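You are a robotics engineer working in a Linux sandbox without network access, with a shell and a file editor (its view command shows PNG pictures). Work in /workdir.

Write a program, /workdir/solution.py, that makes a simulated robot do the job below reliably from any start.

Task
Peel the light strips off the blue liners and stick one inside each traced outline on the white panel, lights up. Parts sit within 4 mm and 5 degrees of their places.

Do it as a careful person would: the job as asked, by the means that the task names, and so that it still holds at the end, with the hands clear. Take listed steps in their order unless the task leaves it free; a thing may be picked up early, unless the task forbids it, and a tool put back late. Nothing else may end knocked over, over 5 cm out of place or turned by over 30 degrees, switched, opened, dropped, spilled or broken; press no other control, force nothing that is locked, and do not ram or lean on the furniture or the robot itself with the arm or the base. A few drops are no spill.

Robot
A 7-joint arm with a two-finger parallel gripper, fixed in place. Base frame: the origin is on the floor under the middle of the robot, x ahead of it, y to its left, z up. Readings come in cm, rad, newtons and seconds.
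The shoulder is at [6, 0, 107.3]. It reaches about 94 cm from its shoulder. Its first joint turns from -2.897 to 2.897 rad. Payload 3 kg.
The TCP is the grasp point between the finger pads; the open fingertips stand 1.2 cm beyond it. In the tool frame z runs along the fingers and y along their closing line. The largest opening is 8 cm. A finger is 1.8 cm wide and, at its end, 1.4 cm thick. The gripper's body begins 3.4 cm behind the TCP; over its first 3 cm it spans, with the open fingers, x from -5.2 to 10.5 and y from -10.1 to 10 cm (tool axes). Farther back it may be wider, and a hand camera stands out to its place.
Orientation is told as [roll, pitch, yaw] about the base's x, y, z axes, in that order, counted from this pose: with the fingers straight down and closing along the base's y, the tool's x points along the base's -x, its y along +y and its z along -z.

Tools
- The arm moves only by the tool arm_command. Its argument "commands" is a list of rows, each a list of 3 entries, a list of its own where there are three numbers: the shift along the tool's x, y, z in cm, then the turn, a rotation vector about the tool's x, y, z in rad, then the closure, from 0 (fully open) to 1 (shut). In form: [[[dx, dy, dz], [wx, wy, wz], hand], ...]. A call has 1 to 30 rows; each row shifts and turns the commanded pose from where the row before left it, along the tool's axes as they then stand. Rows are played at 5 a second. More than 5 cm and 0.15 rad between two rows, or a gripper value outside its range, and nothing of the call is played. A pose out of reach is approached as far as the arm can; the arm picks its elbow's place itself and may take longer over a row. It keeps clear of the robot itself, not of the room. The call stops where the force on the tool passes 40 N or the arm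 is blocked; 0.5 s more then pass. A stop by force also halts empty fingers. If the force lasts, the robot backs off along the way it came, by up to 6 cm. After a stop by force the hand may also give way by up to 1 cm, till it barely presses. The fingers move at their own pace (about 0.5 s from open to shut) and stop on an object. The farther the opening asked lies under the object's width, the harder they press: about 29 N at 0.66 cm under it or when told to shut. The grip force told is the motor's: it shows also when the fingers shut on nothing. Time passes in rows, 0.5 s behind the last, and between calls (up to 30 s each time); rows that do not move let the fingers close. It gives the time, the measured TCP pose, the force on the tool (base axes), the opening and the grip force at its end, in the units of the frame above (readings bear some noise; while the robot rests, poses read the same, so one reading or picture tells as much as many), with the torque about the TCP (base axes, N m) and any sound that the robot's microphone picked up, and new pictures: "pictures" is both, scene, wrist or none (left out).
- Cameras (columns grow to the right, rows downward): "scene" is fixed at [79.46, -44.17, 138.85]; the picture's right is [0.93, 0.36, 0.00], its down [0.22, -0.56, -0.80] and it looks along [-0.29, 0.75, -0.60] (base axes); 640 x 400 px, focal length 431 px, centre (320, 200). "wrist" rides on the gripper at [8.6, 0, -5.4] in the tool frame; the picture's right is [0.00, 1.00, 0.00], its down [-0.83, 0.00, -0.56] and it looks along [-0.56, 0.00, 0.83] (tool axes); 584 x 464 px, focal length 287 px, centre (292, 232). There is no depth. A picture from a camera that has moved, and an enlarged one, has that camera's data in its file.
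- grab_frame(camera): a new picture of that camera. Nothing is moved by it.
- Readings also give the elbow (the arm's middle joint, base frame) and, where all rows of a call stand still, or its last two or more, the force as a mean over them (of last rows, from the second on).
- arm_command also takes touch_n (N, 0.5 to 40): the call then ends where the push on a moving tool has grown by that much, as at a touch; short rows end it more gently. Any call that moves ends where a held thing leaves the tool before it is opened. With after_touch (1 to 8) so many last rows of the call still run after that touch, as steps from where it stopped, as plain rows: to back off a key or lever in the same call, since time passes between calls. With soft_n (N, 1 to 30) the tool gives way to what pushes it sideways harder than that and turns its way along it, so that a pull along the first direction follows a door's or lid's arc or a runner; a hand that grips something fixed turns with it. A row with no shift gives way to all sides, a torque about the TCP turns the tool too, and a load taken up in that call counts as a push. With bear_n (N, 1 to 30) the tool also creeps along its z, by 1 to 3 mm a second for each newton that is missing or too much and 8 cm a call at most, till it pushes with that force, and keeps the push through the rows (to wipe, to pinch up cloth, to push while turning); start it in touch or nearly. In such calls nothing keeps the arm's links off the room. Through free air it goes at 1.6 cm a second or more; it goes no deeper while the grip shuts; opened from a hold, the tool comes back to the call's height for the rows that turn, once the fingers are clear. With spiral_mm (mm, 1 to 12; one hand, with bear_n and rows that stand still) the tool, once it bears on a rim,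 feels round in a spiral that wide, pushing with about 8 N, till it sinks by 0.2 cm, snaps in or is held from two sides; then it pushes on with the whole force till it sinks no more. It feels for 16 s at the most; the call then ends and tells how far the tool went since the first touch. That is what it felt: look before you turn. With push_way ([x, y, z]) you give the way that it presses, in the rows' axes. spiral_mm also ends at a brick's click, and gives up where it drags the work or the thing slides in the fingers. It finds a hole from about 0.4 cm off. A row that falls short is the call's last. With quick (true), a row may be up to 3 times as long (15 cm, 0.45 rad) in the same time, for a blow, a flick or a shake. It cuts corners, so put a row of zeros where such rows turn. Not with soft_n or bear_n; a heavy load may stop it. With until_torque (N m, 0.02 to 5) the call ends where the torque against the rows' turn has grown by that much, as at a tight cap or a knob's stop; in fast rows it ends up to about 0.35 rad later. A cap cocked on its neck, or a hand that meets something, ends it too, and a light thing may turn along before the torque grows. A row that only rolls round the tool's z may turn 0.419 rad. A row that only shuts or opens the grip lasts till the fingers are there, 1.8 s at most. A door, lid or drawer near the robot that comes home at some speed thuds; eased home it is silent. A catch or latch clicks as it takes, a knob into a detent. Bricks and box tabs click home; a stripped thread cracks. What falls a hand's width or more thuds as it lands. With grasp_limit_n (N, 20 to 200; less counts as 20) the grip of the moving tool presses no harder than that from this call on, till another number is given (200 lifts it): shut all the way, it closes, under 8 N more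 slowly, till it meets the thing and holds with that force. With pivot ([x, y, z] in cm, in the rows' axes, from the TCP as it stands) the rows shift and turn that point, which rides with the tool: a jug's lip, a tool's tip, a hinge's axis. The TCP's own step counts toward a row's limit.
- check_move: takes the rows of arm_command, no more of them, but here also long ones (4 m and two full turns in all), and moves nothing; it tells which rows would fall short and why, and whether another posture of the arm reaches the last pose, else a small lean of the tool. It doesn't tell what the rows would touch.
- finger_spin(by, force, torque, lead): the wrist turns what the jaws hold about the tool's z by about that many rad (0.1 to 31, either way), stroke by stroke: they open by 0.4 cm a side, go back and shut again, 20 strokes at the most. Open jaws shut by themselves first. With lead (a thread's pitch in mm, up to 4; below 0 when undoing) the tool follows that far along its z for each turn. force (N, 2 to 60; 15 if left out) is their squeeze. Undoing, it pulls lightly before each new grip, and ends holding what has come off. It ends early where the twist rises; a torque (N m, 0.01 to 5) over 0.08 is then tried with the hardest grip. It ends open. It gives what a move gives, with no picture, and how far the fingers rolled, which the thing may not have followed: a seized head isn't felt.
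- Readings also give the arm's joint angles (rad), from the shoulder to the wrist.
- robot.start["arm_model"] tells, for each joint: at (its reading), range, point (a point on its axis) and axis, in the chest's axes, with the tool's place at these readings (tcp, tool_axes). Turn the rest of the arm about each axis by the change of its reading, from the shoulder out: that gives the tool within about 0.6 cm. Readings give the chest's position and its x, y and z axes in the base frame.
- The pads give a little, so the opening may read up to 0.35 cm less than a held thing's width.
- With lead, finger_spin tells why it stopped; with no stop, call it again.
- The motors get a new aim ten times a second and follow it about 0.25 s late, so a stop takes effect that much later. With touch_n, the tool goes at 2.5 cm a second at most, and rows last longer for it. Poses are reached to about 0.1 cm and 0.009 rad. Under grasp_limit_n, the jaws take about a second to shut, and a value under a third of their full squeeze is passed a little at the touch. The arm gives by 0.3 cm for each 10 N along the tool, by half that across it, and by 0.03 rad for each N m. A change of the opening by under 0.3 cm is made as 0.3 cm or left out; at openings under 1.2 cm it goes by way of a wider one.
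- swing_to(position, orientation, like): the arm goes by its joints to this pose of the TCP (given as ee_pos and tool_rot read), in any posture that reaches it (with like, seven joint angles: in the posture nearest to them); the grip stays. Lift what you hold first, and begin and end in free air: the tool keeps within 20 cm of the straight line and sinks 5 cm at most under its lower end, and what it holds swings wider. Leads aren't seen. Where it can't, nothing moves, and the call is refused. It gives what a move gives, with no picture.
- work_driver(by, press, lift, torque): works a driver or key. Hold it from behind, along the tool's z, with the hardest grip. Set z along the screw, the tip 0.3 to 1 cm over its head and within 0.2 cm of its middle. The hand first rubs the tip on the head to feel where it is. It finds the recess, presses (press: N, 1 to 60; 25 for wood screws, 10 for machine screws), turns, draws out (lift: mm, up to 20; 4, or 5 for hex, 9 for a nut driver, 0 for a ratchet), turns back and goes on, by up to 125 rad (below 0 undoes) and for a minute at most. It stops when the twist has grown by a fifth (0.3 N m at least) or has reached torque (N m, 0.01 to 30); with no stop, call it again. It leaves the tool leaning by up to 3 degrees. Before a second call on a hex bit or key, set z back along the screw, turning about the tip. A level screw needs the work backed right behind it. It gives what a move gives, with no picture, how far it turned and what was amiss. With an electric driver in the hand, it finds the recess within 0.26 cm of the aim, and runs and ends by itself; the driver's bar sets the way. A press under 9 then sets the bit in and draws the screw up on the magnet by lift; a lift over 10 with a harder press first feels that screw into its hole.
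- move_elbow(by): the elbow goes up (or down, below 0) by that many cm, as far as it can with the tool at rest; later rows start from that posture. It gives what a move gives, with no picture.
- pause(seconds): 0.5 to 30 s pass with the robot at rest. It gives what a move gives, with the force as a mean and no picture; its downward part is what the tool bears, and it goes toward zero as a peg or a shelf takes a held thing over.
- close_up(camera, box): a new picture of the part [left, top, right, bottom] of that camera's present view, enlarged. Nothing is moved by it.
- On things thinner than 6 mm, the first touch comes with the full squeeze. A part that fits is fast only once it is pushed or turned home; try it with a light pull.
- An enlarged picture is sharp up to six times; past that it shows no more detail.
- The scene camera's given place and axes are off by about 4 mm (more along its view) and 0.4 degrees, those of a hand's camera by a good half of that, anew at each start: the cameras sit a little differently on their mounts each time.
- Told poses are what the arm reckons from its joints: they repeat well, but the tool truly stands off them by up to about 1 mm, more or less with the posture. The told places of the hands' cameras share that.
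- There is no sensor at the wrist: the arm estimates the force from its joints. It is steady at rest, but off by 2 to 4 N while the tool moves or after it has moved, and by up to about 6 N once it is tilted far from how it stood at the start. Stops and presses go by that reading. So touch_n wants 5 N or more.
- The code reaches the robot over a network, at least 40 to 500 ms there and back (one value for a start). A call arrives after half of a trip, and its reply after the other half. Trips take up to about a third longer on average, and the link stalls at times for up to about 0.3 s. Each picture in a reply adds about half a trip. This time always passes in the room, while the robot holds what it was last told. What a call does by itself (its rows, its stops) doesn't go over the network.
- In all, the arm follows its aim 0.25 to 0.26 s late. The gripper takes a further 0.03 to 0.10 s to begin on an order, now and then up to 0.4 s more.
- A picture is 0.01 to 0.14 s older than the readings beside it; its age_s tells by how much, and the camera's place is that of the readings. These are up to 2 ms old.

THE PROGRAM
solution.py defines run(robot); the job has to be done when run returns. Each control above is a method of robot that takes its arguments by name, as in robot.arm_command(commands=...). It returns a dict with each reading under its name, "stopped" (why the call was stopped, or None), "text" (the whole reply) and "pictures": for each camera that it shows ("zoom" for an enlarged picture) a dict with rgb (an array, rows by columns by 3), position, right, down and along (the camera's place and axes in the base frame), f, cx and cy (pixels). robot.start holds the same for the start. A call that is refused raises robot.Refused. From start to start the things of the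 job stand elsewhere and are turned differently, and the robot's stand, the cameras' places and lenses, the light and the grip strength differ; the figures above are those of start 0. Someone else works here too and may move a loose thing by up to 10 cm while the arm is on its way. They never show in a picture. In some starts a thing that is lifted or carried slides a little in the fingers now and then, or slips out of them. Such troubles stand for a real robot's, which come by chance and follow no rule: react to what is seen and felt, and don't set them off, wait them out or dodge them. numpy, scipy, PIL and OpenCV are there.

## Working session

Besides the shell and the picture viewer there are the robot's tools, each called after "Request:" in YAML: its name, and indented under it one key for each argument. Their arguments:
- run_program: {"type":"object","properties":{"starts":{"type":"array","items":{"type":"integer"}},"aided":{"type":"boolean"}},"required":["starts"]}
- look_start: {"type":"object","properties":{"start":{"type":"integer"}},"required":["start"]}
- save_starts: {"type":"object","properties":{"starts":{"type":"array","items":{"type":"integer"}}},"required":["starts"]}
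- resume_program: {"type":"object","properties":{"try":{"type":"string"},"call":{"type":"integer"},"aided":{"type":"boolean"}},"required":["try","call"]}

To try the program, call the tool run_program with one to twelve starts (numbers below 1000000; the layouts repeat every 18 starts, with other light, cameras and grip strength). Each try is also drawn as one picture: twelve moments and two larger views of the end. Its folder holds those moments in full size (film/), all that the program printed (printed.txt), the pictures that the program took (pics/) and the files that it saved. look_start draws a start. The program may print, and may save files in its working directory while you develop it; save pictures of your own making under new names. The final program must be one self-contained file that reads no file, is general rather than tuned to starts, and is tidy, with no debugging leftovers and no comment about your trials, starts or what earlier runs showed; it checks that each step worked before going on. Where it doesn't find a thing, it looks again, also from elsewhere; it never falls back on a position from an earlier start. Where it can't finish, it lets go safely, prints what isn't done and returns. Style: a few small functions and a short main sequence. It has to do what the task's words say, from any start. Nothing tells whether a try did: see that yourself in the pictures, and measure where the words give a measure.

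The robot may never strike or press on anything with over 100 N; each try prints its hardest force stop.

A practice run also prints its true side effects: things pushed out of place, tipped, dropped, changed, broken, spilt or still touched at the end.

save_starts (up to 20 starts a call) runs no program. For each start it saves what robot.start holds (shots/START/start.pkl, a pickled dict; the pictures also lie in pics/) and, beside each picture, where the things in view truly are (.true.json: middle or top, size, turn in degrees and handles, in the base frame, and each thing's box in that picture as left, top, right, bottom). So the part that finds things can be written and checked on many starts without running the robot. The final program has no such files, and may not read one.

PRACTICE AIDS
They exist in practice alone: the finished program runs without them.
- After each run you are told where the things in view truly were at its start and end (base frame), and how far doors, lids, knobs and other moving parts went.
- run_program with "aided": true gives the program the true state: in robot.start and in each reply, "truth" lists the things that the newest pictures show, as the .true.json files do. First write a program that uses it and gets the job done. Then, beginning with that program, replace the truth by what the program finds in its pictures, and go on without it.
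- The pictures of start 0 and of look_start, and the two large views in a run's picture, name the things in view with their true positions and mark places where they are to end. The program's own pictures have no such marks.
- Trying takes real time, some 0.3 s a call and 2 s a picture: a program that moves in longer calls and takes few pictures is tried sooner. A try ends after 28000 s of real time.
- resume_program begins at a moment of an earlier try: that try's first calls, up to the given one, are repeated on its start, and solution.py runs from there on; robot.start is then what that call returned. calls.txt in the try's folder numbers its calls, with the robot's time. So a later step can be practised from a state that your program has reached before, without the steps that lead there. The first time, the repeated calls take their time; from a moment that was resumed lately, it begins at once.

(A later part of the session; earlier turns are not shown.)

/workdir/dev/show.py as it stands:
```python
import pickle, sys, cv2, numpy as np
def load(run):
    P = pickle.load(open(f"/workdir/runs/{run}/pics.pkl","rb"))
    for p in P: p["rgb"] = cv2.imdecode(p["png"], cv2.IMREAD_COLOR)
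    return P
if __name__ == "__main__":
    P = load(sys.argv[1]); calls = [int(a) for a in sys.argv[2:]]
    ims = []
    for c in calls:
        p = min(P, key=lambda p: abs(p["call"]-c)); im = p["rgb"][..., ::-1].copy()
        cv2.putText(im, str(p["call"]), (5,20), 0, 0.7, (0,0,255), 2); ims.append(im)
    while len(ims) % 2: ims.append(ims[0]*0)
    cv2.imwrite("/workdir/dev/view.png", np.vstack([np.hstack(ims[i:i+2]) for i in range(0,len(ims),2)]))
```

```bash
cd /workdir && cat > dev/brief.sh <<'E'
#!/bin/bash
# brief.sh RUN FROM TO : short log
awk -F'[][ ]' -v a=${2:-0} -v b=${3:-99999} '$2>=a && $2<=b' /workdir/runs/$1/log.txt | grep -v "  cmd\|  PLACE\|  STRIP\|HELD [0-9]" | sed -E 's/ +\| err.*tilt/ T/; s/ slope -?0\.[0-9]//g; s/ [0-9]+s\]/]/; s/ room 0.6//g; s/ pitch 0 roll 0//; s/ offset -?0.0//; s/([0-9]\.[0-9])[0-9]/\1/g; s/ +/ /g; s/ yaw / /g; s/ cpu.*//' | cut -c1-${4:-130}
E
chmod +x dev/brief.sh; dev/brief.sh 019_start25 | grep "SCRAMBLE" | grep -v opening | cut -c1-200; dev/brief.sh 019_start25 | sed -n '/SCRAMBLED/,$p' | grep -v "^[^ ]* UNLIT\|ROLLED" | cut -c1-105 | head -120
```

```text
[38] SCRAMBLE 7 0 of 3 7[44.6 39.7 75.2] 45.0 True
[55] SCRAMBLE 7 1 of 3 7[44.4 31. 75.2] 135.2 False
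[72] SCRAMBLE 7 2 of 3 7[44.2 31.4 75.2] -45.0 False
[89] SCRAMBLE 7 3 of 3 7[44.2 30.5 75.2] -45.0 True
[105] SCRAMBLE 7 0 of 1 7[50.5 33.8 75.2] 45.0 True
[122] SCRAMBLE 7 1 of 1 7[43.7 31.7 75.2] 135.0 False
[138] SCRAMBLE 7 0 of 2 7[38.6 45.7 75.2] 45.1 True
[155] SCRAMBLE 7 1 of 2 7[43.1 32.4 75.2] 135.2 False
[172] SCRAMBLE 7 2 of 2 7[43.0 32.5 75.2] 135.0 False
[188] SCRAMBLE 3 0 of 1 3[47.7 36.9 75.1] 45.1 True
[206] SCRAMBLE 3 1 of 1 3[45.0 30.4 75.2] -45.0 False
[206] SCRAMBLE no plan
[209] SCRAMBLE 3 0 of 3 3[31.7 44.9 75.2] 61.1 True
[226] SCRAMBLE 3 1 of 3 3[26.7 48.8 75.2] -44.9 False
[243] SCRAMBLE 3 2 of 3 3[27.1 48.8 75.2] -44.9 False
[260] SCRAMBLE 3 3 of 3 3[26.5 48.4 75. ] 134.9 True
[277] SCRAMBLE 17 0 of 3 17[84.5 22.3 75.1] 25.2 True
[294] SCRAMBLE 17 1 of 3 17[34.0 39.7 74.9] 134.9 True
[314] SCRAMBLE 17 2 of 3 17[35. 40.4 75.2] 134.7 False
[331] SCRAMBLE 17 3 of 3 17[35.0 40.6 75.2] 134.8 False
[344] SCRAMBLED ['7[41.5 63.0 75.9] -84.8', '7[73.8 38.3 75.9] -22.3', '7[56.8 39.2 75.9] -95.9', '3[73.5 46.8 75.9] -83.4', '3[47
[344] SCRAMBLED ['7[41.5 63.0 75.9] -84.8', '7[73.8 38.3 75.9] -22.3', '7[56.8 39.2 75.9] -95.9', '3[73.5
[344] SEARCH for [17, 7, 7, 7, 3]
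[400] SEARCH ended [7] ['3[45.0 30.4 75.2] -45.0 T 0']
[404] INSPECT 7[41.6 42.7 75.2 ] 45.0 lit T 0 misfit 20.9 map 12 
[404] TAKE 7[41.6 42.7 75.2 ] 45.0 cost 0.2 side offset -0.5 goal PLACE 7[45.0 68.3 75.9] 61.0
[412] STRAY 5
[423] PRINT another strip lies in the way; looking again
[423] SEARCH for [7]
[426] SEARCH ended [] ['3[45.0 30.4 75.2] -45.0 T 0']
[433] INSPECT 7[41.5 62.9 75.9] -85.2 UNLIT T 90 misfit 8.1 map 13 
[433] TAKE 7[41.5 62.9 75.9] -85.2 cost 0.3 side goal ASIDE 7[39.7 44.6 75.2] -135.0
[449] INSPECT 7[53.2 25.8 75.2] 26.1 lit T 0 misfit 24.5 map 13 
[449] TAKE 7[53.2 25.8 75.2] 26.1 cost 0.3 side offset -0.5 goal PLACE 7[45.0 68.3 75.9] 61.0
[468] INSPECT 7[44.8 68.3 75.8] 60.7 lit T 0 misfit 0.1 map 13 
[471] INSPECT 7[62.4 21.9 75.2 ] 45.0 lit T 0 misfit 21.2 map 13 
[471] TAKE 7[62.4 21.9 75.2 ] 45.0 cost 0.3 side goal PLACE 7[48.2 65.1 75.9] 29.0
[490] INSPECT 7[48.2 65.1 75.9 ] 29.4 lit T 0 misfit 0.0 map 13 
[493] INSPECT 7[67.9 18.3 75.1] 29.5 slope 1.5 lit T 6 misfit 23.5 map 13 
[493] TAKE 7[67.9 18.3 75.1] 29.5 slope 1.5 cost 0.2 side goal PLACE 7[51.5 61.8 75.9] 61.0
[513] INSPECT 7[51.4 61.8 75.9] 60.8 lit T 0 misfit 0.0 map 13 
[516] INSPECT 7[35.4 55.3 75.2] 101.4 lit T 0 misfit 18.2 map 13 
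[516] TAKE 7[35.4 55.3 75.2] 101.4 cost 0.7 side offset -0.5 goal PLACE 7[54.7 58.6 75.9] 29.2
[535] INSPECT 7[54.7 58.5 75.9] 29.0 lit T 0 misfit 0.0 map 13 
[538] INSPECT 7[27.8 65.9 74.9] 83.5 lit T 0 misfit 19.3 map 13 
[538] TAKE 7[27.8 65.9 74.9] 83.5 cost 2.1 side room 0.2 offset -1.5 goal PLACE 7[59.3 54.0 75.9] 44.8
[559] INSPECT 7[59.3 53.8 75.9] 44.6 lit T 0 misfit 0.1 map 13 
[562] INSPECT 7[42.5 41.9 75.2 ] 44.5 lit T 0 misfit 20.7 map 13 
[562] TAKE 7[42.5 41.9 75.2 ] 44.5 cost 0.0 side goal PLACE 7[62.8 50.4 75.9] 44.8
[581] INSPECT 7[62.8 50.4 75.9] 44.6 lit T 0 misfit 0.0 map 13 
[584] INSPECT 7[39.7 44.6 75.2] -134.7 UNLIT T 90 misfit 20.7 map 13 
[584] TAKE 7[39.7 44.6 75.2] -134.7 cost 0.6 side goal ASIDE 7[35.8 37.9 75.2] -45.0
[601] INSPECT 7[36.8 38.8 75.2] 135.0 lit T 0 misfit 31.9 map 13 
[601] TAKE 7[36.8 38.8 75.2] 135.0 cost 0.7 side goal PLACE 7[66.1 47.2 75.9] 77.1
[620] INSPECT 7[66.1 47.2 75.8] 77.0 lit T 0 misfit 0.0 map 13 
[626] INSPECT None None misfit None map 12 expected 7[56.0 13.4 74.9] 135.6
[626] SEARCH for [7]
[645] SEARCH ended [] ['3[45.0 30.4 75.2] -45.0 T 0']
[652] INSPECT None None misfit None map 13 expected 7[56.8 39.0 75.9] -95.9
[652] SEARCH for [7]
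[656] SEARCH ended [] ['3[45.0 30.4 75.2] -45.0 T 180']
[663] INSPECT None None misfit None map 13 expected 7[56.8 39.1 75.9] 84.6
[663] SEARCH for [7]
[667] SEARCH ended [] ['3[45.0 30.4 75.2] -45.0 T 180']
[674] INSPECT None None misfit None map 13 expected 7[56.8 39.1 75.9] 84.6
[674] SEARCH for [7]
[678] SEARCH ended [] ['3[45.0 30.4 75.2] -45.0 T 180']
[685] INSPECT None None misfit None map 13 expected 7[56.8 39.1 75.9] -95.9
[685] SEARCH for [7]
[689] SEARCH ended [] ['3[45.0 30.4 75.2] -45.0 T 180']
[693] INSPECT 7[56.8 39.1 75.9] 84.5 UNLIT T 180 misfit 12.7 map 14 
[693] TAKE 7[56.8 39.1 75.9] 84.5 cost 0.8 side goal ASIDE 7[52.8 21. 75.2] -45.0
[710] INSPECT 7[53.7 21.9 75.2] -44.8 UNLIT T 90 misfit 32.0 map 14 
[710] TAKE 7[53.7 21.9 75.2] -44.8 cost 0.7 side goal ASIDE 7[52.8 21. 75.2] -45.0
[727] INSPECT 7[53.6 22.0 75.2] -45.0 lit T 0 misfit 31.9 map 14 
[727] TAKE 7[53.6 22.0 75.2] -45.0 cost 0.8 side offset 0.5 goal PLACE 7[69.3 43.9 75.9] 45.0
[746] INSPECT 7[69.4 43.9 75.9] 44.7 lit T 0 misfit 0.0 map 14 
[750] INSPECT 3[59.3 24.9 75.2] 44.9 lit T 0 misfit 19.7 map 14 
[750] TAKE 3[59.3 24.9 75.2] 44.9 cost 4.9 ends pitch 24 roll 0 goal PLACE 3[78.8 41.4 75.9] -44.5
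[759] STRAY 1
[773] INSPECT 3[78.8 41.4 75.8] 135.9 lit T 0 misfit 0.0 map 14 
[780] INSPECT 3[46.0 31.0 75.2] 125.0 UNLIT T 90 misfit 26.6 map 14 
[780] TAKE 3[46.0 31.0 75.2] 125.0 cost 44.5 side room -0.6 offset 1.5 goal ASIDE 3[50.6 23.1 75.2] 135.0
[798] INSPECT 3[51.5 24.1 75.2] 134.9 UNLIT T 180 misfit 22.8 map 14 
[798] TAKE 3[51.5 24.1 75.2] 134.9 cost 1.8 side goal ASIDE 3[50.6 23.1 75.2] 135.0
[815] INSPECT 3[51.7 23.9 75.2] 135.2 UNLIT T 90 misfit 22.7 map 14 
[815] TAKE 3[51.7 23.9 75.2] 135.2 cost 1.8 side goal ASIDE 3[50.6 23.1 75.2] 135.0
[832] INSPECT 3[51.4 24. 75.2] -45.2 lit T 0 misfit 23.0 map 14 
[832] TAKE 3[51.4 24. 75.2] -45.2 cost 0.7 ends pitch -4 roll 0 goal PLACE 3[75.3 37.9 75.9] -45.0
[857] PRINT the strip came down on something; looking again
[861] INSPECT 3[41.4 43.5 75.9] 45.4 slope 2.9 lit T 0 misfit 37.2 map 15 
[861] TAKE 3[41.4 43.5 75.9] 45.4 slope 2.9 cost 1.2 ends pitch -4 roll 0 goal PLACE 3[75.3 37.9 75.9] -4
[885] INSPECT 3[75.4 38.0 75.8] -43.6 lit T 0 misfit 0.1 map 15 
[891] INSPECT None None misfit None map 15 expected 3[39.5 38.8 74.3] 68.1 slope -2.6
[895] INSPECT 3[47.6 39.2 75.2] -176.3 UNLIT T 90 misfit 25.4 map 15 
[895] TAKE 3[47.6 39.2 75.2] -176.3 cost 1.7 side goal ASIDE 3[50.6 23.1 75.2] 135.0
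[912] INSPECT 3[51.6 24.1 75.2] 134.9 UNLIT T 180 misfit 22.8 map 15 
[912] TAKE 3[51.6 24.1 75.2] 134.9 cost 1.8 side goal ASIDE 3[50.6 23.1 75.2] 135.0
[929] INSPECT 3[51.3 23.5 74.9] -44.8 lit T 90 misfit 23.3 map 15 
[929] TAKE 3[51.3 23.5 74.9] -44.8 cost 0.2 ends goal PLACE 3[71.9 34.5 75.9] -45.0
[952] INSPECT 3[72. 34.4 75.6 ] 135.3 lit T 90 misfit 0.1 map 15 
[959] INSPECT 7[41.1 41.7 75.2] -110.2 UNLIT T 90 misfit 22.1 map 15 
[959] TAKE 7[41.1 41.7 75.2] -110.2 cost 0.7 side goal ASIDE 7[52.8 21. 75.2] 135.0
[976] INSPECT 7[53.6 22.1 75.2] 135.0 UNLIT T 180 misfit 31.8 map 15 
[976] TAKE 7[53.6 22.1 75.2] 135.0 cost 0.7 side goal ASIDE 7[52.8 21. 75.2] 135.0
[993] INSPECT 7[53.9 21.6 75.2] 135.1 UNLIT T 90 misfit 32.0 map 15 
[993] TAKE 7[53.9 21.6 75.2] 135.1 cost 0.7 side goal ASIDE 7[52.8 21. 75.2] 135.0
[1010] INSPECT 7[53.5 21.9 75.2] -45.0 lit T 0 misfit 32.0 map 15 
[1010] TAKE 7[53.5 21.9 75.2] -45.0 cost 1.9 side offset -2.5 goal PLACE 7[72.9 40.4 75.9] 45.0
[1029] INSPECT 7[72.8 40.2 75.9 ] 44.7 lit T 0 misfit 0.2 map 15 
[1029] TAKE 7[72.8 40.2 75.9 ] 44.7 cost 1.3 side room 0.5 offset -2.5 goal PLACE 7[72.9 40.4 75.9] 45.0
[1049] INSPECT 7[72.7 40.3 75.9] 45.3 lit T 0 misfit 0.1 map 15 
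[1052] INSPECT 17[30.8 59.9 75.2] -90.1 UNLIT T 180 misfit 34.2 map 15 
[1052] TAKE 17[30.8 59.9 75.2] -90.1 cost 0.8 side room 0.5 goal ASIDE 17[47.5 26.3 75.2] 135.0
[1070] INSPECT 17[48.5 27.0 75.2] 135.3 UNLIT T 90 misfit 19.5 map 15 
[1070] TAKE 17[48.5 27.0 75.2] 135.3 cost 0.8 side goal ASIDE 17[47.5 26.3 75.2] 135.0
[1087] INSPECT 17[48.1 27.1 75.2] -45.0 lit T 0 misfit 19.5 map 15 
[1087] TAKE 17[48.1 27.1 75.2] -45.0 cost 0.9 side goal PLACE 17[53.6 45.8 75.9] -45.0
[1106] INSPECT 17[53.6 45.8 75.9] -44.8 lit T 0 misfit 0.0 map 15 
[1116] REVIEW open 1 map 14
[1120] INSPECT 7[72.8 40.3 75.9] 45.3 lit T 0 misfit 0.1 map 14 
[1123] INSPECT 7[72.7 40.3 75.8] 45.3 lit T 0 misfit 0.1 map 14 
[1126] INSPECT 7[72.7 40.3 75.8] 45.3 lit T 0 misfit 0.1 map 14 
[1129] INSPECT 7[72.7 40.3 75.9] 45.3 lit T 0 misfit 0.1 map 14 
[1132] INSPECT 7[72.7 40.3 75.8] 45.2 lit T 0 misfit 0.1 map 14 
[1135] INSPECT 7[72.7 40.3 75.9] 45.3 lit T 0 misfit 0.1 map 14 
[1138] INSPECT 7[72.7 40.3 75.9 ] 45.2 lit T 0 misfit 0.1 map 14 
[1141] INSPECT 7[72.7 40.3 75.8] 45.3 lit T 0 misfit 0.1 map 14 
[1144] INSPECT 7[72.8 40.3 75.8] 45.3 lit T 0 misfit 0.1 map 14 
[1147] INSPECT 7[72.8 40.3 75.8] 45.3 lit T 0 misfit 0.1 map 14 
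[1150] INSPECT 7[72.7 40.3 75.9] 45.3 lit T 0 misfit 0.1 map 14 
[1153] INSPECT 7[72.7 40.3 75.9 ] 45.3 lit T 0 misfit 0.1 map 14 
[1156] INSPECT 7[72.8 40.3 75.9 ] 45.3 lit T 0 misfit 0.1 map 14 
[1159] INSPECT 7[72.7 40.3 75.9] 45.3 lit T 0 misfit 0.1 map 14 
[1162] INSPECT 7[72.7 40.3 75.9 ] 45.3 lit T 0 misfit 0.1 map 14 
[1165] INSPECT 7[72.7 40.3 75.9] 45.3 lit T 0 misfit 0.1 map 14 
[1168] INSPECT 7[72.7 40.3 75.8] 45.3 lit T 0 misfit 0.1 map 14 
[1171] INSPECT 7[72.7 40.3 75.8] 45.3 lit T 0 misfit 0.1 map 14 
[1174] INSPECT 7[72.7 40.3 75.9 ] 45.3 lit T 0 misfit 0.1 map 14 
[1177] INSPECT 7[72.7 40.3 75.9] 45.3 lit T 0 misfit 0.1 map 14 
[1180] INSPECT 7[72.8 40.3 75.9 ] 45.3 lit T 0 misfit 0.1 map 14 
```

```bash
cd /workdir && python3 dev/show.py 019_start25 648 652 840 857 861 929; awk -F'[][ ]' '$2>=840 && $2<=853' runs/019_start25/log.txt | sed 's/ q \[[^]]*\]//' | cut -c1-150
```

```text
[841 1387s] HELD 3[75.4  37.92 78.55] yaw -44.6 slope -0.6  | err [ 0.   -0.08 -0.05] 0.4 tilt 0 slid [0.01 0.   0.05] [-0.45  0.    0.34]
[842 1388s]   cmd 1 [75.37, 37.89, 78.16] [-0.007, -0.072, 0.779] F [1.3, 0.1, 0.6] op 4.92 
[843 1389s]   cmd 1 [75.38, 37.98, 77.88] [-0.005, -0.07, 0.779] F [2.0, 0.3, -0.2] op 4.92 
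[844 1391s]   cmd 10 [75.43, 38.0, 77.66] [-0.005, -0.07, 0.779] F [1.6, 1.1, -0.4] op 4.92 stopped in row 5: the force on the tool changed by as much
[845 1393s]   cmd 9 [75.36, 37.98, 77.66] [-0.005, -0.07, 0.779] F [2.0, 1.2, -0.4] op 4.92 stopped in row 4: the force on the tool changed by as much
[846 1394s]   cmd 1 [75.32, 37.95, 78.85] [-0.005, -0.07, 0.779] F [0.7, 0.3, -2.2] op 4.92 
[847 1398s]   cmd 16 [41.24, 43.1, 79.03] [0.003, -0.065, 2.356] F [1.7, 0.5, 0.0] op 4.92 
[848 1399s]   cmd 1 [41.14, 43.31, 77.36] [0.0, -0.073, 2.365] F [0.3, 3.2, 0.9] op 4.92 
[849 1400s]   cmd 1 [41.21, 43.21, 77.15] [0.0, -0.073, 2.365] F [1.1, 2.9, 1.2] op 4.92 
[850 1402s]   cmd 11 [41.22, 43.21, 76.97] [0.0, -0.073, 2.365] F [0.6, 2.5, 1.5] op 4.92 stopped in row 3: the force on the tool changed by as much a
[851 1403s]   cmd 10 [41.23, 43.22, 76.97] [0.0, -0.073, 2.365] F [0.7, 2.3, 1.6] op 4.92 stopped in row 3: the force on the tool changed by as much a
[852 1405s]   cmd 1 [41.23, 43.23, 76.97] [0.0, -0.073, 2.356] F [0.4, 2.5, 0.6] op 5.81 
[853 1407s]   cmd 5 [41.17, 43.24, 86.89] [0.0, -0.073, 2.356] F [1.7, 1.1, 0.2] op 5.81 
```

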